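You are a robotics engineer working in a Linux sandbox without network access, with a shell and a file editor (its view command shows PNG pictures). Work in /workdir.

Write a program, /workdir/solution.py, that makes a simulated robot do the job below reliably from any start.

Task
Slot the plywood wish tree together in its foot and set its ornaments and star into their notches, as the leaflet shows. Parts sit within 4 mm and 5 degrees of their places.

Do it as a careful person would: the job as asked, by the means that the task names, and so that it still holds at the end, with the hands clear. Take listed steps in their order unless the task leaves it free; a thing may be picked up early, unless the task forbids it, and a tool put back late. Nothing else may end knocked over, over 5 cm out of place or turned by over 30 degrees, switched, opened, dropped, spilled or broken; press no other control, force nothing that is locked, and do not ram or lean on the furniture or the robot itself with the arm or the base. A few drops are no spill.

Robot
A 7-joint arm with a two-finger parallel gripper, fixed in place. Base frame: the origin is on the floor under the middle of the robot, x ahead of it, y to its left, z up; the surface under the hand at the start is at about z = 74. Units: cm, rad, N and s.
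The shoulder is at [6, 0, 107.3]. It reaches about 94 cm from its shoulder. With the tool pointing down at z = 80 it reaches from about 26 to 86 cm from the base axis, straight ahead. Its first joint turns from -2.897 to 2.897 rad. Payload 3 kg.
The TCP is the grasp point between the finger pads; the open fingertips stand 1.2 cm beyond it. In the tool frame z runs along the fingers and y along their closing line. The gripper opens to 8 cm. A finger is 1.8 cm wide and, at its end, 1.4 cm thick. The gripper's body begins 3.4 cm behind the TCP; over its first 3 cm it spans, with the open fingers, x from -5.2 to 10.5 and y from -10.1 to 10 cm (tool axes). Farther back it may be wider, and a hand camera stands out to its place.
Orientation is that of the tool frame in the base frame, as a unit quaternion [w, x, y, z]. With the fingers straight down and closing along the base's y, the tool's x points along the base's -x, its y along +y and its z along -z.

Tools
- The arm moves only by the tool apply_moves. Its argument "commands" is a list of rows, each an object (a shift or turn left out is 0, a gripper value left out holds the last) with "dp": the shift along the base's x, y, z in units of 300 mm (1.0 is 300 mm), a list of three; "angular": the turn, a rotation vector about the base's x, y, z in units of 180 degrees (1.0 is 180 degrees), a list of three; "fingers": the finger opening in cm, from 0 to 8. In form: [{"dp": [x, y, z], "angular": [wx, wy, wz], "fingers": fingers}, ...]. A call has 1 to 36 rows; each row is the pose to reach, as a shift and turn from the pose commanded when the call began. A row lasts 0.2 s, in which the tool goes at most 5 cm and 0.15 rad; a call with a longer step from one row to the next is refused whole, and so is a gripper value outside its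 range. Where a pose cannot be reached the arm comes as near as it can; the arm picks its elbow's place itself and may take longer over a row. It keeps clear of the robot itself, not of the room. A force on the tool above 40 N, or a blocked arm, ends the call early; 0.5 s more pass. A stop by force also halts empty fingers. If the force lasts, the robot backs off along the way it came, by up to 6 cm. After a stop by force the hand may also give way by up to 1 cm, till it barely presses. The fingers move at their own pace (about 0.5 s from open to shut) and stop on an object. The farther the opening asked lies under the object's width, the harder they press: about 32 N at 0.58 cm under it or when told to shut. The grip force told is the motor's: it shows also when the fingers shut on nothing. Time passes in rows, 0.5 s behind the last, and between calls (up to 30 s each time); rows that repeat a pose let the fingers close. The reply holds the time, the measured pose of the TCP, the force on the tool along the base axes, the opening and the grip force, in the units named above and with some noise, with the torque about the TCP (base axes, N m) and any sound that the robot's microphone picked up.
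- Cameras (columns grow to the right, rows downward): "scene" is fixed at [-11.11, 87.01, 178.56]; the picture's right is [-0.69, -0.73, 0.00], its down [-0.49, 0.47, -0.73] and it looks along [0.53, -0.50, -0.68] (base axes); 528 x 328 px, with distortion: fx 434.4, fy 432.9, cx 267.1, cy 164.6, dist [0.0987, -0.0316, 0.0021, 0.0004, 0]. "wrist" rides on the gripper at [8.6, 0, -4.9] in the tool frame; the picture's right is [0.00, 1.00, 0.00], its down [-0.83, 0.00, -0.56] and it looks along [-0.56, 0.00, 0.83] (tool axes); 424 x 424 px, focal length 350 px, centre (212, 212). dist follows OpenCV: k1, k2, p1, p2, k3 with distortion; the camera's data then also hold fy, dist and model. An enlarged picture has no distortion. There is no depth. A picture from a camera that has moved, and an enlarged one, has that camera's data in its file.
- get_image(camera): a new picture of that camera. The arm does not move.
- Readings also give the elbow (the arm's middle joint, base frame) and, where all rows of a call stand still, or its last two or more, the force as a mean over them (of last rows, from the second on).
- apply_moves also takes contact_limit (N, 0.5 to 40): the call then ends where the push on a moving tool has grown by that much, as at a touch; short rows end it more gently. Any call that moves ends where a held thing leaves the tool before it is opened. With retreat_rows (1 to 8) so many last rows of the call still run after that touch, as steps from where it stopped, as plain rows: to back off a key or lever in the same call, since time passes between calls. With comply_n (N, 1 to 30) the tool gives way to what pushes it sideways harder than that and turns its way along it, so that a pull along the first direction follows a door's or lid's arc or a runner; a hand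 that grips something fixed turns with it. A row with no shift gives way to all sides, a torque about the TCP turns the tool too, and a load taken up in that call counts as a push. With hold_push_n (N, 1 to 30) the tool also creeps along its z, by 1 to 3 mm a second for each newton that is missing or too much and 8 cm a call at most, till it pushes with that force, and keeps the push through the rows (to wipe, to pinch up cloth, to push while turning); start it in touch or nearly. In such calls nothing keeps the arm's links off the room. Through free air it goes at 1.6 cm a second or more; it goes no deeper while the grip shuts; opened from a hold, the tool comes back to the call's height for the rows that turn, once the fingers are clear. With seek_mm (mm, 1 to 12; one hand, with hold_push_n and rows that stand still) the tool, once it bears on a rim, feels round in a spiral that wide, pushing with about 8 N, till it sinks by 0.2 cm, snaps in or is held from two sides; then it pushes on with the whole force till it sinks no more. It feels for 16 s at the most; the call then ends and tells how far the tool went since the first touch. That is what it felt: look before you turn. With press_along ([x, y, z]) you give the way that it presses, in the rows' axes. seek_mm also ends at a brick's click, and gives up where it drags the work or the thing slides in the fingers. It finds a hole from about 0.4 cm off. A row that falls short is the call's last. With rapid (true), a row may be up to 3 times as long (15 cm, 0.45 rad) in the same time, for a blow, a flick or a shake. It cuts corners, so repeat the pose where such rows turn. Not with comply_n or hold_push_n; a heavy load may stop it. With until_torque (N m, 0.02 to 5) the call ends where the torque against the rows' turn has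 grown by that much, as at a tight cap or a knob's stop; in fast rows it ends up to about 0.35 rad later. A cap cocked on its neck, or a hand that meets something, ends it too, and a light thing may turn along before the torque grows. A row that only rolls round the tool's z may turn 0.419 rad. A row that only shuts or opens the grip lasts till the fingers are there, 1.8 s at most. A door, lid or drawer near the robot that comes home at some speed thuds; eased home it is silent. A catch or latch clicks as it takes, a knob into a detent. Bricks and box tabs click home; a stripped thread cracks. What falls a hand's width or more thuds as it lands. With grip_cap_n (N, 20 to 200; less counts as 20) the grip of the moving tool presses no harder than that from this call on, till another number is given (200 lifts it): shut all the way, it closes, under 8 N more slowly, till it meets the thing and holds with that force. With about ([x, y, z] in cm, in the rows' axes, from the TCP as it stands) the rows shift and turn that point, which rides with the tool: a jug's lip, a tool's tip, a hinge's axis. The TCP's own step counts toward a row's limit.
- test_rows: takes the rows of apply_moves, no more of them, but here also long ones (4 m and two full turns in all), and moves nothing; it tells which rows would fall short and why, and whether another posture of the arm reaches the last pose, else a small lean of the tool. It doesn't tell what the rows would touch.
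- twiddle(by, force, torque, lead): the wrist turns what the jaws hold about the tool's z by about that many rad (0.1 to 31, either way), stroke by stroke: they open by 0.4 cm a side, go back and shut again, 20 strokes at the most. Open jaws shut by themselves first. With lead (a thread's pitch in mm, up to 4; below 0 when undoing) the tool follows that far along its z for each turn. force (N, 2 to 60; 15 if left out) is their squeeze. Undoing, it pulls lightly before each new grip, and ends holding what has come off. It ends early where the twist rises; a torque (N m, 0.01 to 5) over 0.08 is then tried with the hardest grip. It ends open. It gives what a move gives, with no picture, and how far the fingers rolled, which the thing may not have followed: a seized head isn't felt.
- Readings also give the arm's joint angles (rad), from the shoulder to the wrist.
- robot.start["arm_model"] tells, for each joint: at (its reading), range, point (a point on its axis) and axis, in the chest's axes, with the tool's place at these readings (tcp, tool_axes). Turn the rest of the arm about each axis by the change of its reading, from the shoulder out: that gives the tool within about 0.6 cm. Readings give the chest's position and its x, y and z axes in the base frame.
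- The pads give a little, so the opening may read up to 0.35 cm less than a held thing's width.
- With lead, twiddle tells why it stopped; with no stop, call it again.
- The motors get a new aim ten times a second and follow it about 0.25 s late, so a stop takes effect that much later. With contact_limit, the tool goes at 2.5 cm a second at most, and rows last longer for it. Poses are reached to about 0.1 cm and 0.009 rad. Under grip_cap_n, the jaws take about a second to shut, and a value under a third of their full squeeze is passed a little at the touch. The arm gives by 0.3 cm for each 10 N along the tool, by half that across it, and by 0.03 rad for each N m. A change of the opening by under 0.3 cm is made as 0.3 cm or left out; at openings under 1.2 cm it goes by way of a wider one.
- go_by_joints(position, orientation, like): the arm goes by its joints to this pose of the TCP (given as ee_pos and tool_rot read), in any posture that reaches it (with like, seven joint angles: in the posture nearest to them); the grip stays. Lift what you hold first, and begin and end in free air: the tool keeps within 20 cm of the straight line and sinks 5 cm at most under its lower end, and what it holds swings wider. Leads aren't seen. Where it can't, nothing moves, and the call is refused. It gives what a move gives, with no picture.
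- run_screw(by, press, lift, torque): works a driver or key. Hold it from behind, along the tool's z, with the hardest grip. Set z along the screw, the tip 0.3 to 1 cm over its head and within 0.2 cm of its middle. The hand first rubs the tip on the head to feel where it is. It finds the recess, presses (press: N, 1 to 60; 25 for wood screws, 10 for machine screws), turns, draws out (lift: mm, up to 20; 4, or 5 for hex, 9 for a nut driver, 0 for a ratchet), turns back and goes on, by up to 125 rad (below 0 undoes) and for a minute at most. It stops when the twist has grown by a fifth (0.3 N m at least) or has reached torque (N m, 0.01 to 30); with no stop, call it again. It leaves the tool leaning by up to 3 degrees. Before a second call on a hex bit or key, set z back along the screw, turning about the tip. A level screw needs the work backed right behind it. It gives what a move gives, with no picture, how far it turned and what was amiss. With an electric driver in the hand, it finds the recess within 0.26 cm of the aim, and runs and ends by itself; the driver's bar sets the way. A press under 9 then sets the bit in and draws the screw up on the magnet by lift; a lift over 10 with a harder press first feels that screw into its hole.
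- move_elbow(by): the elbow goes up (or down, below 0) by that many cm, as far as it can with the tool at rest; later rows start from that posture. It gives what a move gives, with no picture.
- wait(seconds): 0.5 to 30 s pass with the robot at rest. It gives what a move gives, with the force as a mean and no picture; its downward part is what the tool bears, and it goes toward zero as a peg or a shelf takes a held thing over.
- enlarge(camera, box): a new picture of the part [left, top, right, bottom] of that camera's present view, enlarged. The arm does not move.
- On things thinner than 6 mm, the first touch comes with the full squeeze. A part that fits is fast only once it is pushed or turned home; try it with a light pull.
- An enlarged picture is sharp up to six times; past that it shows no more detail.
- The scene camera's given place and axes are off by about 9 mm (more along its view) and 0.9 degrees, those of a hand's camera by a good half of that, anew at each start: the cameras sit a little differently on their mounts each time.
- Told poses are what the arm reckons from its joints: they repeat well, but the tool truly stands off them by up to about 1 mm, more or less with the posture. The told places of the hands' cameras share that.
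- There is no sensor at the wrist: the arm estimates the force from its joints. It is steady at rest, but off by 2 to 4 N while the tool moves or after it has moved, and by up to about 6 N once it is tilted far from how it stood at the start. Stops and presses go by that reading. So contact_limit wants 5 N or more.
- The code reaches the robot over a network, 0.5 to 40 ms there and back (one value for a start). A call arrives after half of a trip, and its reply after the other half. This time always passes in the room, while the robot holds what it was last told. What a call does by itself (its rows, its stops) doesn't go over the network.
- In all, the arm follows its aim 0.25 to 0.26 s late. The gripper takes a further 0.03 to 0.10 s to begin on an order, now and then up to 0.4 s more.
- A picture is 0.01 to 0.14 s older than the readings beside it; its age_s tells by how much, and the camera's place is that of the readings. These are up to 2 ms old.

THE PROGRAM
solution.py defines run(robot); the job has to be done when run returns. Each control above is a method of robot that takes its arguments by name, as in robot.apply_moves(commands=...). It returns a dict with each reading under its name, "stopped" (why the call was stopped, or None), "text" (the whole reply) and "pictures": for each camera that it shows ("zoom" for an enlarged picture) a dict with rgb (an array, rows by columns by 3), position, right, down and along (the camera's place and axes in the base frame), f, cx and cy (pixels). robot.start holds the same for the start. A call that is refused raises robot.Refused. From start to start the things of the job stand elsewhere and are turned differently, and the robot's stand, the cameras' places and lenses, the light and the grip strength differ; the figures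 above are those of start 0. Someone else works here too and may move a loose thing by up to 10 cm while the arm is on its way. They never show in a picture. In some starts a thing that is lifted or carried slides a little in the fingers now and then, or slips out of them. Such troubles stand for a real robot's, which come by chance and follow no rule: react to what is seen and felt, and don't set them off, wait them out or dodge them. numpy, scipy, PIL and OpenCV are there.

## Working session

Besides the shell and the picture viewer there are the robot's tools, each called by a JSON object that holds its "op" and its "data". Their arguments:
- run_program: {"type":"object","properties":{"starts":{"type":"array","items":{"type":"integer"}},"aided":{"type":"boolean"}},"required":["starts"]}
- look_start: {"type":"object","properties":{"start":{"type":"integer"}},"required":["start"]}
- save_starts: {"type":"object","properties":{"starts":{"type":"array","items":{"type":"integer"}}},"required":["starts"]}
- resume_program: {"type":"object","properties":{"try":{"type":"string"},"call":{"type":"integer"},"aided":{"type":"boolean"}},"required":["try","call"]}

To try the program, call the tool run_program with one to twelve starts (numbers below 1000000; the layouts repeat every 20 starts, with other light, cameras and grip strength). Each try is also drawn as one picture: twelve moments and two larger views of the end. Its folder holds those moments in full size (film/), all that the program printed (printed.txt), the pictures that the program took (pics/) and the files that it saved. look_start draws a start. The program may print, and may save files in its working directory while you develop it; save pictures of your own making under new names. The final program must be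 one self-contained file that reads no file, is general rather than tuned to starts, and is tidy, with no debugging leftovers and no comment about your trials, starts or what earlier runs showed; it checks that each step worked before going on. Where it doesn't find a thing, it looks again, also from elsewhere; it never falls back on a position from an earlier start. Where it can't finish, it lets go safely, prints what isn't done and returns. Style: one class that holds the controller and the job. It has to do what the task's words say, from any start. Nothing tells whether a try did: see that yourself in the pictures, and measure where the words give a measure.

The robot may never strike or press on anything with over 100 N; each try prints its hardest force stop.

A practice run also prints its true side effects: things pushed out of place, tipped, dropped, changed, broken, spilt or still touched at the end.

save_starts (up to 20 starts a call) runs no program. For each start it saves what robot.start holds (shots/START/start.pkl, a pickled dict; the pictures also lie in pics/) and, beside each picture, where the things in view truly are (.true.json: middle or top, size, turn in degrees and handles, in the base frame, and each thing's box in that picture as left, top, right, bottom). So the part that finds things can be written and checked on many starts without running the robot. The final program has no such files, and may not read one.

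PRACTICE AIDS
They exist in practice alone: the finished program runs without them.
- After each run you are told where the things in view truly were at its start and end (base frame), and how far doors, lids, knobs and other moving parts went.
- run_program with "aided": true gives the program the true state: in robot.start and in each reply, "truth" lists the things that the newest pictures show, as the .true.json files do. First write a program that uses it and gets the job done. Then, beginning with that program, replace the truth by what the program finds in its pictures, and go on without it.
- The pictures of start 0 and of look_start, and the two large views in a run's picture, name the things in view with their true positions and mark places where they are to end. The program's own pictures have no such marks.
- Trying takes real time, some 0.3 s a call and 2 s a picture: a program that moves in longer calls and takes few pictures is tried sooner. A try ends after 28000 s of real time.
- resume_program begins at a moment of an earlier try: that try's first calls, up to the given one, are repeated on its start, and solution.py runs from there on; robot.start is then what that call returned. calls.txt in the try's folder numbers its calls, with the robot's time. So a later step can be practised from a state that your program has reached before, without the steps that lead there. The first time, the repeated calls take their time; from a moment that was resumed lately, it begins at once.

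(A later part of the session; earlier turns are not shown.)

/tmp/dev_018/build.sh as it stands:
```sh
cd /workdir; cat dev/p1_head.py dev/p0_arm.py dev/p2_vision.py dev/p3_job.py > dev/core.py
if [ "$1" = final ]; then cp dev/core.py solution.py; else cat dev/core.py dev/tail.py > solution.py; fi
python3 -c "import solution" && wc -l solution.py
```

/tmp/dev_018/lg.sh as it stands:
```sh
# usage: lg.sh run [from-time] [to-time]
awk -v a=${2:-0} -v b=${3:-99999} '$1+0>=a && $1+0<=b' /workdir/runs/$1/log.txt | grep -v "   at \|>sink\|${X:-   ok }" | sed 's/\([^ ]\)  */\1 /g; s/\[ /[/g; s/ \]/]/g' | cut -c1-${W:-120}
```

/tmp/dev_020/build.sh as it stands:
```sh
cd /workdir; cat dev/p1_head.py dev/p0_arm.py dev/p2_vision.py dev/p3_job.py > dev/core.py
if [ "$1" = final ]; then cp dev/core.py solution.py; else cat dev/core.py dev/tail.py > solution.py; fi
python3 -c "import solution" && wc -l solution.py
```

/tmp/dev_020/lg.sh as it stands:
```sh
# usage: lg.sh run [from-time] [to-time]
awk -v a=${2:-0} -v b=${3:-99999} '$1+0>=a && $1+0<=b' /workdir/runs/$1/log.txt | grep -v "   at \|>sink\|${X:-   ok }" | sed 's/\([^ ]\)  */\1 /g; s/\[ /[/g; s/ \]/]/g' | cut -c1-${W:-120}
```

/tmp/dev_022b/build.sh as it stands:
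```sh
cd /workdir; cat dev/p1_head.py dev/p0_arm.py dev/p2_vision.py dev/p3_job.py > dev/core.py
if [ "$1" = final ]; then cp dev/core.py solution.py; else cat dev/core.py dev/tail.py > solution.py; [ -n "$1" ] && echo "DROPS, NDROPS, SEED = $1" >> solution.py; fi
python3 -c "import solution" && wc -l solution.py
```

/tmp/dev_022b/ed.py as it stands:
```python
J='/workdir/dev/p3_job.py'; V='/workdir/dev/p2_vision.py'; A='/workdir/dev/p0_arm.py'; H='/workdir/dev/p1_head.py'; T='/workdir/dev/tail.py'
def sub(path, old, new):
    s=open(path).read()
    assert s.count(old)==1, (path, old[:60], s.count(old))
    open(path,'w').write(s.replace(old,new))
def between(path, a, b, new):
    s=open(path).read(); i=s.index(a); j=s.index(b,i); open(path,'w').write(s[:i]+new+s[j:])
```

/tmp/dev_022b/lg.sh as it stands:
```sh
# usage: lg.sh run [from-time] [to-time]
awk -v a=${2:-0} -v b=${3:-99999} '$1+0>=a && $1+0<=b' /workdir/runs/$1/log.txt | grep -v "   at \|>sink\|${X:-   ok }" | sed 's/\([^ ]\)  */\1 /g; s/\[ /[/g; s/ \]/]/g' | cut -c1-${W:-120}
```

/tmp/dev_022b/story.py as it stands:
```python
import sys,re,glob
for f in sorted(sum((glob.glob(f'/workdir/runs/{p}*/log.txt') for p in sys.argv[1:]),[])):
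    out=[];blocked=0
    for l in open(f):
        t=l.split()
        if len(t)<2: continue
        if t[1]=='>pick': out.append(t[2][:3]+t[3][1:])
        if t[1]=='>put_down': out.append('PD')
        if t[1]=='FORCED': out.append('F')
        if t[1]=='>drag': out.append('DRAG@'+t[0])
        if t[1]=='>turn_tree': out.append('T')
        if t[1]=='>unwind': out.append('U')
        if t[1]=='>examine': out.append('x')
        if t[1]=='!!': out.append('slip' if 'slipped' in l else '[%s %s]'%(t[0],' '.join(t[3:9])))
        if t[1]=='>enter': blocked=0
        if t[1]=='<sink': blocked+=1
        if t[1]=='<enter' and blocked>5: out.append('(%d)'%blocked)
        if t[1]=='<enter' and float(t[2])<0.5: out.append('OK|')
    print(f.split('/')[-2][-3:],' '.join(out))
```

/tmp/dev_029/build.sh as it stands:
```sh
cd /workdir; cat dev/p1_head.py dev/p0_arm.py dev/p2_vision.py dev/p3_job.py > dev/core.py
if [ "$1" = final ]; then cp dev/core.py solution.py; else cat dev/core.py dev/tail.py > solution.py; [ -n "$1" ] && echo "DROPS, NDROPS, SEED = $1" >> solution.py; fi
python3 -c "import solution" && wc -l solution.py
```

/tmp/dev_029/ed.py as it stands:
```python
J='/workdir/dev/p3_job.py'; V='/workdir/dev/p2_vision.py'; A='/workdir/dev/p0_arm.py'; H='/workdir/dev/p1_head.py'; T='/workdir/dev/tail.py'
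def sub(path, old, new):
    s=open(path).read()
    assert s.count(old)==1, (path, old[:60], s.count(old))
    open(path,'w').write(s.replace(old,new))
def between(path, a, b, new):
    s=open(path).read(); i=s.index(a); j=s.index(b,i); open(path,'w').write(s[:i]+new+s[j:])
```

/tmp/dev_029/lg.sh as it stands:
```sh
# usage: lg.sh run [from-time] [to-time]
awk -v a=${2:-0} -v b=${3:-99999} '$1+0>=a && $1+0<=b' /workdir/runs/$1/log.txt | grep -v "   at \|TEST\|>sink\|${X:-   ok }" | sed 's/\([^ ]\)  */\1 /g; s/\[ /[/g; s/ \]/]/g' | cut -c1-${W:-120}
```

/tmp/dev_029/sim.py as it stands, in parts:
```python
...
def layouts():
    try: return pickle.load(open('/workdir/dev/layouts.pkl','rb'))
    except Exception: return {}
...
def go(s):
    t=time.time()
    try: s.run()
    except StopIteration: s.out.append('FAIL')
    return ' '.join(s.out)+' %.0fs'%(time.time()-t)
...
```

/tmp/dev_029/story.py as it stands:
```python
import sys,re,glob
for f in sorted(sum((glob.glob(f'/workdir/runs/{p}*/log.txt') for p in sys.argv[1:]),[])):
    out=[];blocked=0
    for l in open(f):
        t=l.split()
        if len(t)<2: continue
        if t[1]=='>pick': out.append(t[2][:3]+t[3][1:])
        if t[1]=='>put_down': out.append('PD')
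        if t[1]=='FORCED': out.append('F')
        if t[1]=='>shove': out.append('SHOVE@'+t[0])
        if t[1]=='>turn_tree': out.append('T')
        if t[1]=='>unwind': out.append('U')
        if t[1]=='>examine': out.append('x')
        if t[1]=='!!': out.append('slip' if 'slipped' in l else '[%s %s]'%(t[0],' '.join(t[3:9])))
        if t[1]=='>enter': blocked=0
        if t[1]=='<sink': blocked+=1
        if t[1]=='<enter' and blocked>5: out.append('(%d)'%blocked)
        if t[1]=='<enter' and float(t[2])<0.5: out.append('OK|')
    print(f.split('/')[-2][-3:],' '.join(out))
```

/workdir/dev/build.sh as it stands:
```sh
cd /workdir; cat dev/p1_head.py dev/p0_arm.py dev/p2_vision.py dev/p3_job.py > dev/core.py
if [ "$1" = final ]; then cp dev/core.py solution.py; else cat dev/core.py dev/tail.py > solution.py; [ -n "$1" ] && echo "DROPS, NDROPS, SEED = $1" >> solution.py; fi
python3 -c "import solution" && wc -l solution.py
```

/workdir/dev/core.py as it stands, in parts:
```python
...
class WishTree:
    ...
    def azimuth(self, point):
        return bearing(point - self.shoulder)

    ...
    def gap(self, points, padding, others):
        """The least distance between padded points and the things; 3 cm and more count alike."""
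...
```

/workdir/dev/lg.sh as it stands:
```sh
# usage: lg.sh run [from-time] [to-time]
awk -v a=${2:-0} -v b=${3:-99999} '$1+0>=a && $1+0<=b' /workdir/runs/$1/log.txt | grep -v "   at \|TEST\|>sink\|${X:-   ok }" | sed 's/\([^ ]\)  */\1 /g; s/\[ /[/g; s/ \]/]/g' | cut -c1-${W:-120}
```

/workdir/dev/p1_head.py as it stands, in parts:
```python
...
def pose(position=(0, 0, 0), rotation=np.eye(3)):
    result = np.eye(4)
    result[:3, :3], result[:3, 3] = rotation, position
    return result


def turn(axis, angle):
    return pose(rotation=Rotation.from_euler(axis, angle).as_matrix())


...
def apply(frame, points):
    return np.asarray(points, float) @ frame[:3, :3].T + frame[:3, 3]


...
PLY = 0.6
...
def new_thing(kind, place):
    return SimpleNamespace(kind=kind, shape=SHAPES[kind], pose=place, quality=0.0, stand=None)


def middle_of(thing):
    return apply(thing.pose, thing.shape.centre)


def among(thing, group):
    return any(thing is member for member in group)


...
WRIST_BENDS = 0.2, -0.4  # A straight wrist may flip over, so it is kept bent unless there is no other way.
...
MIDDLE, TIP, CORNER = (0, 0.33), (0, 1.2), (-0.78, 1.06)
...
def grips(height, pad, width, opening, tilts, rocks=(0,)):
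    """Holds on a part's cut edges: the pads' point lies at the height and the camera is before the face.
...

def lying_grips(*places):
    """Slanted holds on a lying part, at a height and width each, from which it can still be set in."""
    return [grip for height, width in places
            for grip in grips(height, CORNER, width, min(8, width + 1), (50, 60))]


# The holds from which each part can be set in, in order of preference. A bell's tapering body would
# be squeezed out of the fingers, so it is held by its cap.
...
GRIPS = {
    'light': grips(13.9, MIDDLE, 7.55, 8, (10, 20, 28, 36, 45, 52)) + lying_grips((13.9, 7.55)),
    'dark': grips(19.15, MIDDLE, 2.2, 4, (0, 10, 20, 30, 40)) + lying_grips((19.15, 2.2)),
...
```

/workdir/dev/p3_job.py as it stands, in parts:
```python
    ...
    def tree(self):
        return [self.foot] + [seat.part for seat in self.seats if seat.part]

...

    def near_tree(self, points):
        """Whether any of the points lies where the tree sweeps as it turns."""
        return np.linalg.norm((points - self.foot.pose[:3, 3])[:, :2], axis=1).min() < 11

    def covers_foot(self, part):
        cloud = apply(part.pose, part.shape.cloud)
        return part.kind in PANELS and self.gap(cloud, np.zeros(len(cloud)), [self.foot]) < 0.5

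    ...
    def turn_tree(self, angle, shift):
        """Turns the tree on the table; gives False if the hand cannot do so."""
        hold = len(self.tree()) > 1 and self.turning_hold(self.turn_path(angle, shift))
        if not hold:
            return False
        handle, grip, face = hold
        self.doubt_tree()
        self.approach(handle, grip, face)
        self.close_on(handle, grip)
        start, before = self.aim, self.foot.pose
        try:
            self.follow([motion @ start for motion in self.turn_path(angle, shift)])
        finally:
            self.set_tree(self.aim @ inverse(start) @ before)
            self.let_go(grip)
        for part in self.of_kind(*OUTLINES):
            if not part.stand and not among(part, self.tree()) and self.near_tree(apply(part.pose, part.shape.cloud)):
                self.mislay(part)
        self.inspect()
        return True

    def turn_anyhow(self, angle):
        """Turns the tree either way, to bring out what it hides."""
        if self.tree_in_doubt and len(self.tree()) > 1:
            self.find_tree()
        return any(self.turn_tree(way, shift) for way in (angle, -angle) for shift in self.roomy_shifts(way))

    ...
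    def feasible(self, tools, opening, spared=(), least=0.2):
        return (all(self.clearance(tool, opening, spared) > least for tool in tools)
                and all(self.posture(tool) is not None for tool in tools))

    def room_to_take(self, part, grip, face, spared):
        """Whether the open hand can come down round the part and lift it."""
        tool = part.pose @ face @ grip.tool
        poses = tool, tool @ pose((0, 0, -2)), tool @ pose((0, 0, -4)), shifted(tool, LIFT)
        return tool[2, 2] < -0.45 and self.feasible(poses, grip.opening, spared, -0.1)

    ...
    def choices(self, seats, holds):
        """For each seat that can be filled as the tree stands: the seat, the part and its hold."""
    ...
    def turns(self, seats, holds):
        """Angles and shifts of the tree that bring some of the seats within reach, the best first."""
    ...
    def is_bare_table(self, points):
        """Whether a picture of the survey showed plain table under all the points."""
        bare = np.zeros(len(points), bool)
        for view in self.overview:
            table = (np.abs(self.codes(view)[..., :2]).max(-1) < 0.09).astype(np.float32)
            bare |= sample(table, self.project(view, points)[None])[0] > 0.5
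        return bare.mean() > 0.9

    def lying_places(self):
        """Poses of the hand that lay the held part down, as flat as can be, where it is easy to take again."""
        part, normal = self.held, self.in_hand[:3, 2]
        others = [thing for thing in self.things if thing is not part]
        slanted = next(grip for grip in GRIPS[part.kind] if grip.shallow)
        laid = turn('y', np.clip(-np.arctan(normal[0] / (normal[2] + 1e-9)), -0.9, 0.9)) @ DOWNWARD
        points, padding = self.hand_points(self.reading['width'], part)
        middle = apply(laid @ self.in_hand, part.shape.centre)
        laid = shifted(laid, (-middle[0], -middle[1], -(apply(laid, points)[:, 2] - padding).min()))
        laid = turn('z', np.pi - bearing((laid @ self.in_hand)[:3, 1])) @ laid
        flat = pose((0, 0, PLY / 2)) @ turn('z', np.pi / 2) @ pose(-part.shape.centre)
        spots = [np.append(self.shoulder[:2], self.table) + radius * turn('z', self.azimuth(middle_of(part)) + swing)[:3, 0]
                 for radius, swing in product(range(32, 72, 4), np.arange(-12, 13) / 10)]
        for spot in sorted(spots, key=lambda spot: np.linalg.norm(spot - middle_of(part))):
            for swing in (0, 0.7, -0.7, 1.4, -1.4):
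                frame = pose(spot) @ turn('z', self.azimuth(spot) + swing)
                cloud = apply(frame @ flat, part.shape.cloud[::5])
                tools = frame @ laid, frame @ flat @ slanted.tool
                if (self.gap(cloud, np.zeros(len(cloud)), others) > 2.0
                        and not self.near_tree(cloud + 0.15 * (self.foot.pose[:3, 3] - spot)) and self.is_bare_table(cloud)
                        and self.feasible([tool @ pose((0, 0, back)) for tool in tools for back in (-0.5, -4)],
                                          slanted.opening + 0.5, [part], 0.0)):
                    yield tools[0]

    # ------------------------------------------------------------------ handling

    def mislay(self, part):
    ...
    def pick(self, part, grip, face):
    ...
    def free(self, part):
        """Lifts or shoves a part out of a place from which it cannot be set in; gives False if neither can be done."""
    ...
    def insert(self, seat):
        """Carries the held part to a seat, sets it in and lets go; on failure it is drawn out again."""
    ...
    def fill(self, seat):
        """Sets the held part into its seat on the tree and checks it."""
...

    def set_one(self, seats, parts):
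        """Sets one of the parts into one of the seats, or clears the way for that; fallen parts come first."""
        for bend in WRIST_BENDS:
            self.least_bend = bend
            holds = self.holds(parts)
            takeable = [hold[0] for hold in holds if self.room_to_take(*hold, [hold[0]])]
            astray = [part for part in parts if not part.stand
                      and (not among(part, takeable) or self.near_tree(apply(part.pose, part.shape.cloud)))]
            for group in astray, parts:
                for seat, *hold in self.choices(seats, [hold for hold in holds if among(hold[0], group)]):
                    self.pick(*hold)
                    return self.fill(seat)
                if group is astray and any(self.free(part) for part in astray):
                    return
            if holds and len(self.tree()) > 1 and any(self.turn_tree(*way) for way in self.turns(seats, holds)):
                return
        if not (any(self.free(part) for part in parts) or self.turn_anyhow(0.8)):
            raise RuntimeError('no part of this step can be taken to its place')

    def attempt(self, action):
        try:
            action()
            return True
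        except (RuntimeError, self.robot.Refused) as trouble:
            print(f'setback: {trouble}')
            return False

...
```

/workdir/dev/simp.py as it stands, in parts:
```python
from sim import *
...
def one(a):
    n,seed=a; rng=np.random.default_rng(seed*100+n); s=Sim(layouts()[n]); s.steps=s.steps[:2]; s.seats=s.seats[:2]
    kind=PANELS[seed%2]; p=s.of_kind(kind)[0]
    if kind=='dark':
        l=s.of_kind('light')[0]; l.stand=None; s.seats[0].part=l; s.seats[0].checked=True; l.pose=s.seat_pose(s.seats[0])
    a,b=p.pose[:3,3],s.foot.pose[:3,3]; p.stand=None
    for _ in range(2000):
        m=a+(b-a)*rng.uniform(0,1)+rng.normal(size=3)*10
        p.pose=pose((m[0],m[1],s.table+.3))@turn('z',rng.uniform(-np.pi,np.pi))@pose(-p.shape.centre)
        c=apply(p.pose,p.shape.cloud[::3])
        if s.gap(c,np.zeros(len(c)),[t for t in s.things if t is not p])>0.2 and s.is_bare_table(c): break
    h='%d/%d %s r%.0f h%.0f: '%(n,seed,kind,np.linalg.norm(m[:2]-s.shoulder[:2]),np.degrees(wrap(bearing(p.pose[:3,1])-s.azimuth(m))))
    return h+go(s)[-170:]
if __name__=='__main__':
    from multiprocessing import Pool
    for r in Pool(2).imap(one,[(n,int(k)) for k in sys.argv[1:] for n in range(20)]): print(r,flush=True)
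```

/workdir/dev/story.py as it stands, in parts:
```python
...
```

```bash
cd /workdir && cat > /tmp/e.py <<'E'
from ed import *
between(H,'def lying_grips','# The holds from which','''def lying_grips(*places, tilts=(50, 60)):
    """Slanted holds on a lying part, at a height and width each, from which it can still be set in."""
    return [grip for height, width in places
            for grip in grips(height, CORNER, width, min(8, width + 1), tilts)]


''')
sub(H,"lying_grips((13.9, 7.55))","lying_grips((13.9, 7.55), tilts=(50, 44, 60))")
between(J,"    def set_one(","    def attempt(",'''    def set_one(self, seats, parts):
        """Sets one of the parts into one of the seats, or clears the way for that; fallen parts come first."""
        self.least_bend = min(WRIST_BENDS)
        takeable = [hold[0] for hold in self.holds(parts) if self.room_to_take(*hold, [hold[0]])]
        astray = [part for part in parts if not part.stand and (not among(part, takeable) or self.in_sweep(part))]
        for self.least_bend in WRIST_BENDS:
            holds = self.holds(parts)
            for group in astray, parts:
                for seat, *hold in self.choices(seats, [hold for hold in holds if among(hold[0], group)]):
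                    self.pick(*hold)
                    return self.fill(seat)
                if group is astray and any(self.free(part) for part in astray):
                    return
            if holds and len(self.tree()) > 1 and any(self.turn_tree(*way) for way in self.turns(seats, holds)):
                return
        if not (any(self.free(part) for part in parts) or self.turn_anyhow(0.8)):
            raise RuntimeError('no part of this step can be taken to its place')

''')
sub(J,"        for self.least_bend in WRIST_BENDS:\n","        for bend in WRIST_BENDS:\n            self.least_bend = bend\n")
between(J,"    def near_tree(","    def covers_foot",'''    def in_sweep(self, part, radius=11):
        """Whether the part reaches to where the tree sweeps as it turns."""
        cloud = apply(part.pose, part.shape.cloud)
        return np.linalg.norm((cloud - self.foot.pose[:3, 3])[:, :2], axis=1).min() < radius

''')
sub(J,"self.near_tree(apply(part.pose, part.shape.cloud)):","self.in_sweep(part):")
between(J,"        flat = pose((0, 0, PLY / 2)) @ turn('z', np.pi / 2)","    # ------------------------------------------------------------------ handling",'''        flat = pose((0, 0, PLY / 2)) @ turn('z', np.pi / 2) @ pose(-part.shape.centre)
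        here = middle_of(part)
        spots = [(*self.shoulder[:2], self.table) + radius * turn('z', self.azimuth(here) + swing)[:3, 0]
                 for radius, swing in product(range(32, 72, 4), np.arange(-12, 13) / 10)]
        for spot, swing in product(sorted(spots, key=lambda spot: np.linalg.norm(spot - here)), (0, 1, -1, 2, -2, 4)):
            frame = pose(spot) @ turn('z', self.azimuth(spot) + swing * np.pi / 4)
            lying = new_thing(part.kind, frame @ flat)
            cloud = apply(lying.pose, part.shape.cloud[::5])
            tools = [frame @ laid] + [frame @ turn('z', twist) @ flat @ slanted.tool for twist in (-0.2, 0.2)]
            if (self.gap(cloud, np.zeros(len(cloud)), others) > 2.0 and not self.in_sweep(lying, 14)
                    and self.is_bare_table(cloud)
                    and self.feasible([tool @ pose((0, 0, back)) for tool in tools for back in (-0.5, -4)],
                                      slanted.opening + 0.5, [part], 0.0)):
                yield tools[0]

''')
E
PYTHONPATH=dev python3 /tmp/e.py && sh dev/build.sh && cd dev && sed -i 's/Pool(2).imap(one/Pool(2).imap_unordered(one/' simp.py && nproc && time OMP_NUM_THREADS=1 timeout 560 python3 simp.py 0 1; pkill -f simp.py
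```

```text
1828 solution.py
2
0/0 light r72 h161: lig7.5/50 dar2.2/-0 DONE 4s
1/0 light r71 h-25: lig7.5/90 PD lig7.5/50 dar2.2/-0 DONE 5s
3/0 light r44 h-93: lig2.9/90 PD lig7.5/50 dar2.2/-0 DONE 14s
4/0 light r90 h45: lig2.9/90 PD lig7.5/50 dar2.2/10 DONE 9s
2/0 light r76 h-44: lig2.9/90 PD lig7.5/90 PD lig7.5/90 PD lig7.5/90 PD lig7.5/90 PD lig7.5/90 PD lig7.5/90 PD FAIL 29s
5/0 light r69 h165: lig2.9/90 PD lig7.5/50 dar2.2/-0 DONE 6s
6/0 light r69 h128: lig7.5/90 PD lig7.5/50 dar2.2/-0 DONE 7s
7/0 light r56 h50: lig7.5/50 dar2.2/-0 DONE 4s
real	9m20.011s
user	0m0.484s
sys	0m0.063s
```

```bash
cd /workdir/dev && cat > /tmp/a.py <<'E'
import sys,faulthandler; sys.path.insert(0,'/workdir/dev')
import simp,sim
faulthandler.dump_traceback_later(40,exit=True)
print([len(sim.layouts()[n]['over']) for n in range(20)])
print(simp.one((8,0)))
E
OMP_NUM_THREADS=1 timeout 300 python3 /tmp/a.py 2>&1 | tail -20
```

```text
Timeout (0:00:40)!
Thread 0x00007f6194ac1780 (most recent call first):
  File "/workdir/dev/core.py", line 394 in gap
  File "/workdir/dev/core.py", line 414 in clearance
  File "/workdir/dev/core.py", line 1256 in <genexpr>
  File "/workdir/dev/core.py", line 1256 in feasible
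  File "/workdir/dev/core.py", line 1339 in shoves
  File "/workdir/dev/core.py", line 1526 in free
  File "/workdir/dev/core.py", line 1707 in <genexpr>
  File "/workdir/dev/core.py", line 1707 in set_one
  File "/workdir/dev/core.py", line 1693 in advance
  File "/workdir/dev/sim.py", line 52 in attempt
  File "/workdir/dev/core.py", line 1742 in run
  File "/workdir/dev/sim.py", line 60 in go
  File "/workdir/dev/simp.py", line 15 in one
  File "/tmp/a.py", line 5 in <module>
```

```bash
cd /workdir/dev && python3 - <<'E'
s=open('simp.py').read()
s=s.replace("    return h+go(s)[-170:]","""    import signal
    def alarm(*a): s.out.append('TIMEOUT'); raise StopIteration
    signal.signal(signal.SIGALRM,alarm); signal.alarm(45)
    r=h+go(s)[-170:]; signal.alarm(0); return r""")
s=s.replace("for n in range(20)]","for n in range(20) if n>7 or k!='0']")
open('simp.py','w').write(s)
E
time OMP_NUM_THREADS=1 timeout 560 python3 simp.py 0 1; pkill -f simp.py
```

```text
real	9m20.014s
user	0m0.311s
sys	0m0.056s
```

```bash
cd /workdir/dev && python3 - <<'E'
s=open('simp.py').read()
s=s.replace("raise StopIteration\n","raise TimeoutError\n").replace("    r=h+go(s)[-170:]; signal.alarm(0); return r","""    try: r=h+go(s)[-170:]
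    except TimeoutError: r=h+' '.join(s.out)[-170:]
    signal.alarm(0); return r""")
open('simp.py','w').write(s)
E
time OMP_NUM_THREADS=1 timeout 560 python3 simp.py 0 1; pkill -f simp.py
```

```text
9/0 light r104 h-92: TIMEOUT
8/0 light r93 h-11: TIMEOUT
10/0 light r81 h-124: lig7.5/50 dar2.2/-0 DONE 3s
11/0 light r57 h-22: lig2.9/90 PD lig7.5/50 dar2.2/-0 DONE 5s
12/0 light r52 h47: lig2.9/90 PD lig7.5/50 dar2.2/10 DONE 4s
13/0 light r49 h-106: lig7.5/60 dar2.2/-0 DONE 3s
14/0 light r57 h-100: lig7.5/90 PD lig7.5/50 dar2.2/-0 DONE 4s
15/0 light r84 h-63: lig2.9/90 PD lig7.5/50 dar2.2/-0 DONE 5s
16/0 light r64 h-88: lig7.5/90 PD lig7.5/50 dar2.2/-0 DONE 6s
17/0 light r77 h86: lig7.5/90 PD lig7.5/44 dar2.2/-0 DONE 5s
18/0 light r62 h108: lig7.5/90 PD lig7.5/50 dar2.2/-0 DONE 7s
19/0 light r70 h41: lig7.5/90 PD lig7.5/44 dar2.2/-0 DONE 6s
1/1 dark r63 h51: dar2.2/60 DONE 2s
2/1 dark r71 h169: dar2.2/60 DONE 3s
0/1 dark r72 h-159: dar2.2/90 PD T-60/1.5 dar2.2/50 DONE 11s
3/1 dark r80 h111: dar7.5/90 PD T45/1.5 dar2.2/50 DONE 10s
4/1 dark r80 h-63: dar5.2/90 PD T-30/0.0 dar2.2/50 DONE 9s
6/1 dark r51 h-57: dar2.2/90 PD dar2.2/50 DONE 3s
5/1 dark r70 h-109: T-45/0.0 dar2.2/50 DONE 8s
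7/1 dark r66 h120: dar2.2/50 DONE 3s
8/1 dark r70 h-173: dar5.2/90 PD dar2.2/50 DONE 4s
9/1 dark r65 h135: dar5.2/90 PD dar2.2/50 DONE 6s
10/1 dark r81 h-163: dar2.2/50 DONE 4s
12/1 dark r72 h90: dar2.2/50 DONE 3s
13/1 dark r61 h-137: T45/0.0 dar2.2/50 DONE 8s
14/1 dark r80 h69: dar5.2/90 PD T-30/0.0 dar2.2/50 DONE 11s
11/1 dark r51 h-107: dar5.2/90 PD dar2.2/50 DONE 26s
15/1 dark r67 h86: dar2.2/60 DONE 3s
17/1 dark r57 h-9: dar5.2/90 PD dar2.2/50 DONE 4s
16/1 dark r72 h50: dar5.2/90 PD T45/1.5 dar2.2/50 DONE 8s
18/1 dark r66 h-91: T45/0.0 dar2.2/50 DONE 7s
19/1 dark r76 h-3: dar5.2/90 PD dar2.2/50 DONE 5s
real	2m25.173s
user	4m39.537s
sys	0m0.952s
```

```bash
cd /workdir && sh dev/build.sh "['light','dark'], 1, 1"; echo 'STEPS[:] = STEPS[:2]' >> solution.py
```

```text
1829 solution.py
```

{"op": "run_program", "data": {"starts": [122,123,125,132,134,121]}}

```text
start 122: the program ran to its end; ended at 259 s after 214 calls; force stops 0; side effects: none; picture: runs/030_start122/film.png
truly, at the start (base frame, cm): tree foot middle [71.5, 15.3, 75.3], turned 56.0 degrees; light green tree panel middle [68.4, 39.2, 83.1], turned -78.0 degrees; dark green tree panel middle [69.1, -4.6, 84.9], turned -128.0 degrees; ball ornament middle [50.9, 39.3, 76.9], turned -78.0 degrees; bell ornament middle [52.2, 32.8, 76.9], turned -78.0 degrees; parcel ornament middle [53.5, 26.3, 76.9], turned -78.0 degrees; parcel ornament middle [54.0, 12.5, 76.9], turned -89.0 degrees; star ornament middle [54.0, 5.9, 77.4], turned -89.0 degrees; ball ornament middle [54.1, -0.7, 76.9], turned -89.0 degrees; bell ornament middle [54.2, -7.3, 76.9], turned -89.0 degrees; ornament holder middle [54.1, 2.6, 74.8], turned -89.0 degrees; panel holder middle [69.1,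 -4.6, 75.2], turned -128.0 degrees
truly, at the end (base frame, cm): tree foot middle [71.5, 15.3, 75.3], turned 56.0 degrees; light green tree panel middle [71.5, 15.3, 83.3], turned -124.0 degrees; dark green tree panel middle [71.6, 15.3, 85.1], turned -35.0 degrees; ball ornament middle [50.9, 39.3, 76.9], turned -78.0 degrees; bell ornament middle [52.2, 32.8, 76.9], turned -78.0 degrees; parcel ornament middle [53.5, 26.3, 76.9], turned -78.0 degrees; parcel ornament middle [54.0, 12.5, 76.9], turned -89.0 degrees; star ornament middle [54.0, 5.9, 77.4], turned -89.0 degrees; ball ornament middle [54.1, -0.7, 76.9], turned -89.0 degrees; bell ornament middle [54.2, -7.3, 76.9], turned -89.0 degrees; ornament holder middle [54.1, 2.6, 74.8], turned -89.0 degrees
setback: the light slipped out of the fingers
the tree is finished
filled li da

start 123: the program ran to its end; ended at 314 s after 213 calls; force stops 2, the hardest at 40 N; side effects: none; picture: runs/030_start123/film.png
truly, at the start (base frame, cm): tree foot middle [70.3, 11.6, 75.3], turned -179.0 degrees; light green tree panel middle [65.8, 37.7, 83.1], turned -87.0 degrees; dark green tree panel middle [66.6, -11.5, 84.9], turned -93.0 degrees; ball ornament middle [55.8, 47.7, 76.9], turned -120.0 degrees; bell ornament middle [52.5, 42.0, 76.9], turned -120.0 degrees; parcel ornament middle [49.2, 36.3, 76.9], turned -120.0 degrees; parcel ornament middle [53.1, 18.6, 76.9], turned -101.0 degrees; star ornament middle [51.8, 12.1, 77.4], turned -101.0 degrees; ball ornament middle [50.5, 5.6, 76.9], turned -101.0 degrees; bell ornament middle [49.2, -0.8, 76.9], turned -101.0 degrees; ornament holder middle [52.5, 42.0, 74.8], turned -120.0 degrees; ornament holder middle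 [51.2, 8.9, 74.8], turned -101.0 degrees; panel holder middle [65.8, 37.7, 75.2], turned -87.0 degrees
truly, at the end (base frame, cm): tree foot middle [70.3, 11.6, 75.3], turned -179.0 degrees; light green tree panel middle [39.0, 18.3, 74.3], turned 31.0 degrees; dark green tree panel middle [66.6, -11.5, 84.9], turned -93.0 degrees; ball ornament middle [55.8, 47.7, 76.9], turned -120.0 degrees; bell ornament middle [52.5, 42.0, 76.9], turned -120.0 degrees; parcel ornament middle [49.2, 36.3, 76.9], turned -120.0 degrees; parcel ornament middle [53.3, 19.3, 76.9], turned -101.0 degrees; star ornament middle [51.9, 12.4, 77.4], turned -101.0 degrees; ball ornament middle [50.6, 5.8, 76.9], turned -101.0 degrees; bell ornament middle [49.3, -0.7, 76.9], turned -101.0 degrees; ornament holder middle [51.2, 9.0, 74.8], turned -101.0 degrees
setback: the light slipped out of the fingers
setback: stopped in row 2: the force on the tool passed its limit at 40 N (the readings are from after the stop); the commanded pose is now the measured one
setback: the fingers did not close on the light as they should
setback: the fingers did not close on the light as they should
setback: the arm fell short of its pose
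setback: stopped in row 4: the force on the tool passed its limit at 40 N (the readings are from after the stop); the commanded pose is now the measured one
not done: light (not set), dark (not set)
filled -- --

start 125: the program ran to its end; ended at 370 s after 296 calls; force stops 0; side effects: none; picture: runs/030_start125/film.png
truly, at the start (base frame, cm): tree foot middle [71.7, 12.2, 75.3], turned 150.0 degrees; light green tree panel middle [72.1, 40.8, 83.1], turned -101.0 degrees; dark green tree panel middle [69.9, -17.5, 84.9], turned -124.0 degrees; ball ornament middle [51.1, 36.5, 76.9], turned -97.0 degrees; bell ornament middle [50.3, 29.9, 76.9], turned -97.0 degrees; parcel ornament middle [49.4, 23.4, 76.9], turned -97.0 degrees; parcel ornament middle [51.5, 11.8, 76.9], turned -88.0 degrees; star ornament middle [51.7, 5.2, 77.4], turned -88.0 degrees; ball ornament middle [51.9, -1.4, 76.9], turned -88.0 degrees; bell ornament middle [52.2, -8.0, 76.9], turned -88.0 degrees; ornament holder middle [51.8, 1.9, 74.8], turned -88.0 degrees
truly, at the end (base frame, cm): tree foot middle [71.7, 12.0, 75.3], turned 106.0 degrees; light green tree panel middle [71.6, 12.1, 83.3], turned -74.0 degrees; dark green tree panel middle [71.6, 12.0, 85.2], turned -164.0 degrees; ball ornament middle [51.1, 36.5, 76.9], turned -97.0 degrees; bell ornament middle [50.3, 29.9, 76.9], turned -97.0 degrees; parcel ornament middle [49.4, 23.4, 76.9], turned -97.0 degrees; parcel ornament middle [51.5, 11.8, 76.9], turned -88.0 degrees; star ornament middle [51.7, 5.2, 77.4], turned -88.0 degrees; ball ornament middle [51.9, -1.4, 76.9], turned -88.0 degrees; bell ornament middle [52.2, -7.8, 76.9], turned -88.0 degrees; ornament holder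 middle [51.8, 1.9, 74.8], turned -88.0 degrees
setback: the dark slipped out of the fingers
the tree is finished
filled li da

start 132: the program ran to its end; ended at 406 s after 266 calls; force stops 0; side effects: none; picture: runs/030_start132/film.png
truly, at the start (base frame, cm): tree foot middle [43.9, 67.3, 75.3], turned 10.0 degrees; light green tree panel middle [25.2, 85.3, 83.1], turned -20.0 degrees; dark green tree panel middle [54.9, 48.0, 84.9], turned -66.0 degrees; ball ornament middle [20.8, 65.5, 76.9], turned -33.0 degrees; bell ornament middle [26.3, 61.9, 76.9], turned -33.0 degrees; parcel ornament middle [31.9, 58.3, 76.9], turned -33.0 degrees; parcel ornament middle [42.0, 44.8, 76.9], turned -64.0 degrees; star ornament middle [44.9, 38.8, 77.4], turned -64.0 degrees; ball ornament middle [47.8, 32.9, 76.9], turned -64.0 degrees; bell ornament middle [50.8, 27.0, 76.9], turned -64.0 degrees; ornament holder middle [26.3, 61.9, 74.8], turned -33.0 degrees
truly, at the end (base frame, cm): tree foot middle [43.9, 67.3, 75.3], turned 10.0 degrees; light green tree panel middle [15.2, 53.5, 74.3], turned -88.0 degrees; dark green tree panel middle [54.9, 48.0, 84.9], turned -66.0 degrees; ball ornament middle [21.8, 66.5, 76.9], turned -39.0 degrees; bell ornament middle [27.1, 62.3, 76.9], turned -38.0 degrees; parcel ornament middle [32.2, 58.3, 76.9], turned -38.0 degrees; parcel ornament middle [42.0, 44.8, 76.9], turned -64.0 degrees; star ornament middle [44.9, 38.8, 77.4], turned -64.0 degrees; ball ornament middle [47.8, 32.9, 76.9], turned -64.0 degrees; bell ornament middle [50.8, 27.0, 76.9], turned -64.0 degrees
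setback: the light slipped out of the fingers
setback: the light slipped out of the fingers
setback: the light is not where it was
setback: the light slipped out of the fingers
setback: the light slipped out of the fingers
setback: the light slipped out of the fingers
not done: light (not set), dark (not set)
filled -- --

start 134: the program ran to its end; ended at 283 s after 218 calls; force stops 0; side effects: none; picture: runs/030_start134/film.png
truly, at the start (base frame, cm): tree foot middle [67.6, 32.1, 75.3], turned 149.0 degrees; light green tree panel middle [70.1, 57.5, 83.1], turned -101.0 degrees; dark green tree panel middle [66.3, 4.7, 84.9], turned -80.0 degrees; ball ornament middle [56.8, 62.6, 76.9], turned -82.0 degrees; bell ornament middle [57.6, 56.1, 76.9], turned -82.0 degrees; parcel ornament middle [58.5, 49.5, 76.9], turned -82.0 degrees; parcel ornament middle [53.6, 11.0, 76.9], turned -88.0 degrees; star ornament middle [53.8, 4.4, 77.4], turned -88.0 degrees; ball ornament middle [54.0, -2.2, 76.9], turned -88.0 degrees; bell ornament middle [54.3, -8.8, 76.9], turned -88.0 degrees; ornament holder middle [53.9, 1.1, 74.8], turned -88.0 degrees; panel holder middle [66.3, 4.7, 75.2], turned -80.0 degrees
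truly, at the end (base frame, cm): tree foot middle [67.7, 32.1, 75.3], turned 149.0 degrees; light green tree panel middle [67.7, 32.1, 83.3], turned -31.0 degrees; dark green tree panel middle [67.7, 32.1, 85.1], turned -121.0 degrees; ball ornament middle [56.8, 62.6, 76.9], turned -82.0 degrees; bell ornament middle [57.6, 56.1, 76.9], turned -82.0 degrees; parcel ornament middle [58.5, 49.5, 76.9], turned -82.0 degrees; parcel ornament middle [53.6, 11.0, 76.9], turned -88.0 degrees; star ornament middle [53.8, 4.4, 77.4], turned -88.0 degrees; ball ornament middle [54.0, -2.2, 76.9], turned -88.0 degrees; bell ornament middle [54.3, -8.8, 76.9], turned -88.0 degrees
setback: the dark slipped out of the fingers
the tree is finished
filled li da

start 121: the program ran to its end; ended at 313 s after 221 calls; force stops 0; side effects: none; picture: runs/030_start121/film.png
truly, at the start (base frame, cm): tree foot middle [52.7, 23.5, 75.3], turned 82.0 degrees; light green tree panel middle [72.8, 51.0, 83.1], turned -116.0 degrees; dark green tree panel middle [65.9, 8.3, 84.9], turned -88.0 degrees; ball ornament middle [59.7, 56.3, 76.9], turned -94.0 degrees; bell ornament middle [59.3, 49.8, 76.9], turned -94.0 degrees; parcel ornament middle [58.9, 43.2, 76.9], turned -94.0 degrees; parcel ornament middle [55.1, 9.3, 76.9], turned -99.0 degrees; star ornament middle [54.1, 2.8, 77.4], turned -99.0 degrees; ball ornament middle [53.0, -3.8, 76.9], turned -99.0 degrees; bell ornament middle [52.0, -10.3, 76.9], turned -99.0 degrees; ornament holder middle [53.6, -0.5, 74.8], turned -99.0 degrees; panel holder middle [65.9, 8.3, 75.2], turned -88.0 degrees
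truly, at the end (base frame, cm): tree foot middle [52.7, 23.4, 75.3], turned 82.0 degrees; light green tree panel middle [46.5, 30.9, 76.9], turned 147.0 degrees; dark green tree panel middle [65.9, 8.3, 84.9], turned -88.0 degrees; ball ornament middle [59.6, 56.3, 76.9], turned -96.0 degrees; bell ornament middle [58.9, 49.8, 76.9], turned -96.0 degrees; parcel ornament middle [58.3, 43.8, 76.9], turned -96.0 degrees; parcel ornament middle [55.1, 9.3, 76.9], turned -99.0 degrees; star ornament middle [54.1, 2.8, 77.4], turned -99.0 degrees; ball ornament middle [53.0, -3.8, 76.9], turned -99.0 degrees; bell ornament middle [52.0, -10.3, 76.9], turned -99.0 degrees
setback: the light slipped out of the fingers
setback: the light slipped out of the fingers
setback: the light slipped out of the fingers
setback: the light slipped out of the fingers
setback: the light slipped out of the fingers
setback: the light slipped out of the fingers
not done: light (not set), dark (not set)
filled -- --
```

```bash
cd /workdir && python3 dev/story.py 030 | cut -c1-400; W=130 sh dev/lg.sh 030_start132 130 400 | grep -v detect | head -60
```

```text
121 lig7.5/28 F slip x lig7.5/50 slip x lig7.5/50 slip x lig7.5/50 slip x lig7.5/50 slip x lig7.5/50 slip
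122 lig7.5/10 F slip x lig7.5/10 OK| dar2.2/-0 OK|
123 lig7.5/10 F slip x lig7.5/94 PD [148 stopped in row 2: the force] PD x lig7.5/50 [195 the fingers did not close on] x lig7.5/50 [228 the fingers did not close on] x U SHOVE@253 [275 the arm fell short of its] x lig7.5/50 [310 stopped in row 4: the force]
125 lig7.5/10 U OK| dar2.2/-0 F slip x dar5.2/92 PD x T dar2.2/50 OK|
132 lig7.5/28 F slip x lig2.9/90 PD x lig7.5/50 slip x lig7.5/50 [256 the light is not where it] x lig7.5/50 slip x lig7.5/50 slip x lig7.5/50 slip
134 lig7.5/36 OK| dar2.2/-0 U F slip x dar2.2/-0 OK|
 131 fit light v22 0.54 [33. 76.28 77.31] d1.20 r11.3
 131 fit light v22 0.29 [30.65 76.8 79.23] d0.37 r1.1
 131 >put_down
 160 <sink x 0.02 z 0.39 yaw -0.000 h 0.12 aim [21.26 74.4]
 165 >search 
 179 >examine light
 186 >find_tree
 195 >pick light w7.5/50 
 218 fit light v30 0.99 [21.54 56.26 74.39] d1.21 r10.7
 218 >insert light
 221 !! insert the light slipped out of the fingers
 221 >search 
 233 >examine light
 239 >find_tree
 246 >pick light w7.5/50 
 256 fit light v36 0.04 [24. 55.29 74.36] d0.65 r5.2
 256 !! pick the light is not where it was
 256 >search 
 264 >examine light
 271 >pick light w7.5/50 
 296 fit light v41 0.99 [19.72 58.24 74.38] d1.28 r11.2
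 296 >insert light
 300 !! insert the light slipped out of the fingers
 300 >search 
 311 >examine light
 319 >find_tree
 324 fit foot v45 0.99 [43.65 67.23 75.56] d0.27 r0.5
 327 >pick light w7.5/50 
 349 fit light v48 0.99 [20.93 57.36 74.38] d1.21 r10.3
 349 >insert light
 352 !! insert the light slipped out of the fingers
 352 >search 
 362 >examine light
 369 >find_tree
 377 >pick light w7.5/50 
 399 fit light v55 0.99 [21.03 56.98 74.37] d1.21 r10.7
 399 >insert light
```

```bash
cd /workdir && W=130 sh dev/lg.sh 030_start121 90 320 | grep -v detect | head -50; echo;  W=130 sh dev/lg.sh 030_start123 100 320 | grep -v detect | head -50
```

```text
  92 >insert light
  96 FORCED DROP light [53.36 24.92 94.07]
  98 !! insert the light slipped out of the fingers
  98 >search 
  98 >search_seat light
 102 fit light v20 0.00 [52.66 23.57 75.02] d0.00 r0.0
 102 fit light v20 0.00 [52.66 23.57 76.42] d0.00 r0.0
 102 fit light v20 0.00 [52.66 23.57 77.82] d0.00 r0.0
 106 fit holder v21 1.00 [72.45 50.98 75.41] d0.32 r0.4
 106 fit short_rack v21 0.49 [59.18 49.71 74.82] d0.17 r0.1
 106 fit short_rack v21 0.49 [59.18 49.73 74.83] d0.15 r0.1
 106 >examine light
 115 >pick light w7.5/50 
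 140 fit light v25 0.99 [58.18 31.56 76.8] d1.31 r10.6
 140 >insert light
 143 !! insert the light slipped out of the fingers
 143 >search 
 153 fit short_rack v26 0.69 [58.74 49.89 74.9] d0.47 r2.4
 153 >examine light
 161 >pick light w7.5/50 
 184 fit light v30 0.97 [55.47 29.96 76.93] d1.35 r10.7
 184 >insert light
 187 !! insert the light slipped out of the fingers
 187 >search 
 196 >examine light
 204 >pick light w7.5/50 
 226 fit light v35 0.98 [53.64 29.24 77.05] d1.34 r10.7
 226 >insert light
 229 !! insert the light slipped out of the fingers
 229 >search 
 238 >examine light
 245 >pick light w7.5/50 
 266 fit light v40 0.97 [51.24 29.15 77.25] d1.29 r10.7
 266 >insert light
 269 !! insert the light slipped out of the fingers
 269 >search 
 278 >examine light
 285 >pick light w7.5/50 
 307 fit light v45 0.94 [48.83 26.25 77.26] d1.58 r13.2
 307 >insert light
 310 !! insert the light slipped out of the fingers

 102 >find_tree
 112 >pick light w7.5/94 
 129 fit light v24 0.98 [65.31 34.14 76.71] d1.34 r11.1
 129 >put_down
 147 <sink x -0.00 z 0.38 yaw -0.002 h -0.05 aim [36.29 74.45]
 148 !! put_down stopped in row 2: the force on the tool passed its limit at 40 N (the readings are from after the stop); the comm
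 148 >put_down
 160 <sink x -0.00 z 0.00 yaw -0.000 h 0.00 aim [36.33 74.45]
 164 >search 
 170 >examine light
 176 >pick light w7.5/50 
 195 !! pick the fingers did not close on the light as they should
 195 >search 
 202 >examine light
 209 >pick light w7.5/50 
 228 !! pick the fingers did not close on the light as they should
 228 >search 
 235 >examine light
 235 >unwind 
 253 >shove light 
 275 !! shove the arm fell short of its pose
 275 >search 
 284 fit long_rack v36 0.69 [51.13 9.09 74.81] d0.08 r0.1
 284 >examine light
 291 >find_tree
 300 >pick light w7.5/50 
 310 !! pick stopped in row 4: the force on the tool passed its limit at 40 N (the readings are from after the stop); the commande
```

```bash
cd /workdir && cp dev/core.py solution.py && cat >> solution.py <<'E'

def run(robot):
    def go(dz, f, n=3, dx=(0,0)):
        r = robot.apply_moves(commands=[dict(dp=[dx[0]/30*(k+1)/n, dx[1]/30*(k+1)/n, dz/30*(k+1)/n], fingers=f) for k in range(n)])
        print(f, r['width'], r['grasp_force'], np.round(r['ee_pos'],1), r['stopped']); return r
    for f in 7.7, 7.6, 7.55, 7.5, 7.4, 7.3, 0:
        go(0, 8); go(0, f)
    go(0, 7.5)
    for k in range(5):
        go(3.2, 7.5, 6); robot.get_image(camera='scene'); robot.get_image(camera='wrist')
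    go(0, 0)
    robot.get_image(camera='wrist')
E
```

```text
(no output)
```

{"op": "resume_program", "data": {"try": "029_start123", "call": 138}}

```text
start 123: the program ran to its end; ended at 218 s after 32 calls; force stops 0; side effects: none; picture: runs/031_start123/film.png
truly, at the start (base frame, cm): tree foot middle [70.3, 11.6, 75.3], turned -179.0 degrees; light green tree panel middle [65.8, 37.7, 83.1], turned -87.0 degrees; dark green tree panel middle [66.6, -11.5, 84.9], turned -93.0 degrees; ball ornament middle [55.8, 47.7, 76.9], turned -120.0 degrees; bell ornament middle [52.5, 42.0, 76.9], turned -120.0 degrees; parcel ornament middle [49.2, 36.3, 76.9], turned -120.0 degrees; parcel ornament middle [53.1, 18.6, 76.9], turned -101.0 degrees; star ornament middle [51.8, 12.1, 77.4], turned -101.0 degrees; ball ornament middle [50.5, 5.6, 76.9], turned -101.0 degrees; bell ornament middle [49.2, -0.8, 76.9], turned -101.0 degrees; ornament holder middle [52.5, 42.0, 74.8], turned -120.0 degrees; ornament holder middle [51.2, 8.9, 74.8], turned -101.0 degrees; panel holder middle [65.8, 37.7, 75.2], turned -87.0 degrees
truly, at the end (base frame, cm): tree foot middle [70.3, 11.6, 75.3], turned -179.0 degrees; light green tree panel middle [28.7, 46.5, 74.3], turned 60.0 degrees; dark green tree panel middle [66.6, -11.5, 84.9], turned -93.0 degrees; ball ornament middle [55.8, 47.7, 76.9], turned -120.0 degrees; bell ornament middle [52.5, 42.0, 76.9], turned -120.0 degrees; parcel ornament middle [49.2, 36.3, 76.9], turned -120.0 degrees; parcel ornament middle [53.1, 18.6, 76.9], turned -101.0 degrees; star ornament middle [51.8, 12.1, 77.4], turned -101.0 degrees; ball ornament middle [50.5, 5.6, 76.9], turned -101.0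 degrees; bell ornament middle [49.2, -0.8, 76.9], turned -101.0 degrees; ornament holder middle [52.5, 42.0, 74.8], turned -120.0 degrees; panel holder middle [65.8, 37.7, 75.2], turned -87.0 degrees; ornament holder middle [51.2, 8.9, 74.8], turned -101.0 degrees
8 8.0 0.1 [32.5 44.3 75.3] None
7.7 7.71 0.0 [32.5 44.3 75.3] None
8 8.0 0.2 [32.5 44.3 75.3] None
7.6 7.59 0.1 [32.5 44.3 75.3] None
8 8.0 0.1 [32.5 44.3 75.3] None
7.55 7.59 0.0 [32.5 44.3 75.3] None
8 8.0 0.1 [32.5 44.3 75.3] None
7.5 7.59 3.1 [32.5 44.3 75.3] None
8 8.0 0.2 [32.5 44.3 75.3] None
7.4 7.57 5.6 [32.5 44.3 75.3] None
8 7.96 0.1 [32.5 44.3 75.3] None
7.3 7.52 10.7 [32.5 44.3 75.3] None
8 8.0 0.0 [32.5 44.3 75.3] None
0 7.47 34.6 [32.5 44.3 75.3] None
7.5 7.59 2.8 [32.5 44.3 75.3] None
7.5 7.59 3.1 [32.5 44.2 78.4] None
7.5 7.59 2.8 [32.6 44.3 81.7] None
7.5 7.59 2.6 [32.5 44.3 84.9] None
7.5 7.59 2.7 [32.6 44.3 88.1] None
7.5 7.5 0.1 [32.5 44.3 89.4] stopped in row 3: the held thing left the tool; the commanded pose is now the measured one
0 0.0 27.1 [32.6 44.3 89.4] None
```

```bash
cd /workdir && ls runs/031_start123/pics | head -30; python3 - <<'E'
import cv2,glob,numpy as np
fs=sorted(glob.glob('/workdir/runs/031_start123/pics/*.png'))
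sc=[cv2.resize(cv2.imread(f),(400,248)) for f in fs if 'scene' in f][-5:-1]; wr=[cv2.resize(cv2.imread(f),(400,400)) for f in fs if 'wrist' in f][-6:-2]
cv2.imwrite('/workdir/dev/m.png',np.vstack([np.hstack(sc),np.hstack(wr)]))
E
```

```text
183_scene.json
183_scene.png
184_wrist.json
184_wrist.png
186_scene.json
186_scene.png
187_wrist.json
187_wrist.png
189_scene.json
189_scene.png
190_wrist.json
190_wrist.png
192_scene.json
192_scene.png
193_wrist.json
193_wrist.png
195_scene.json
195_scene.png
196_wrist.json
196_wrist.png
198_wrist.json
198_wrist.png
```

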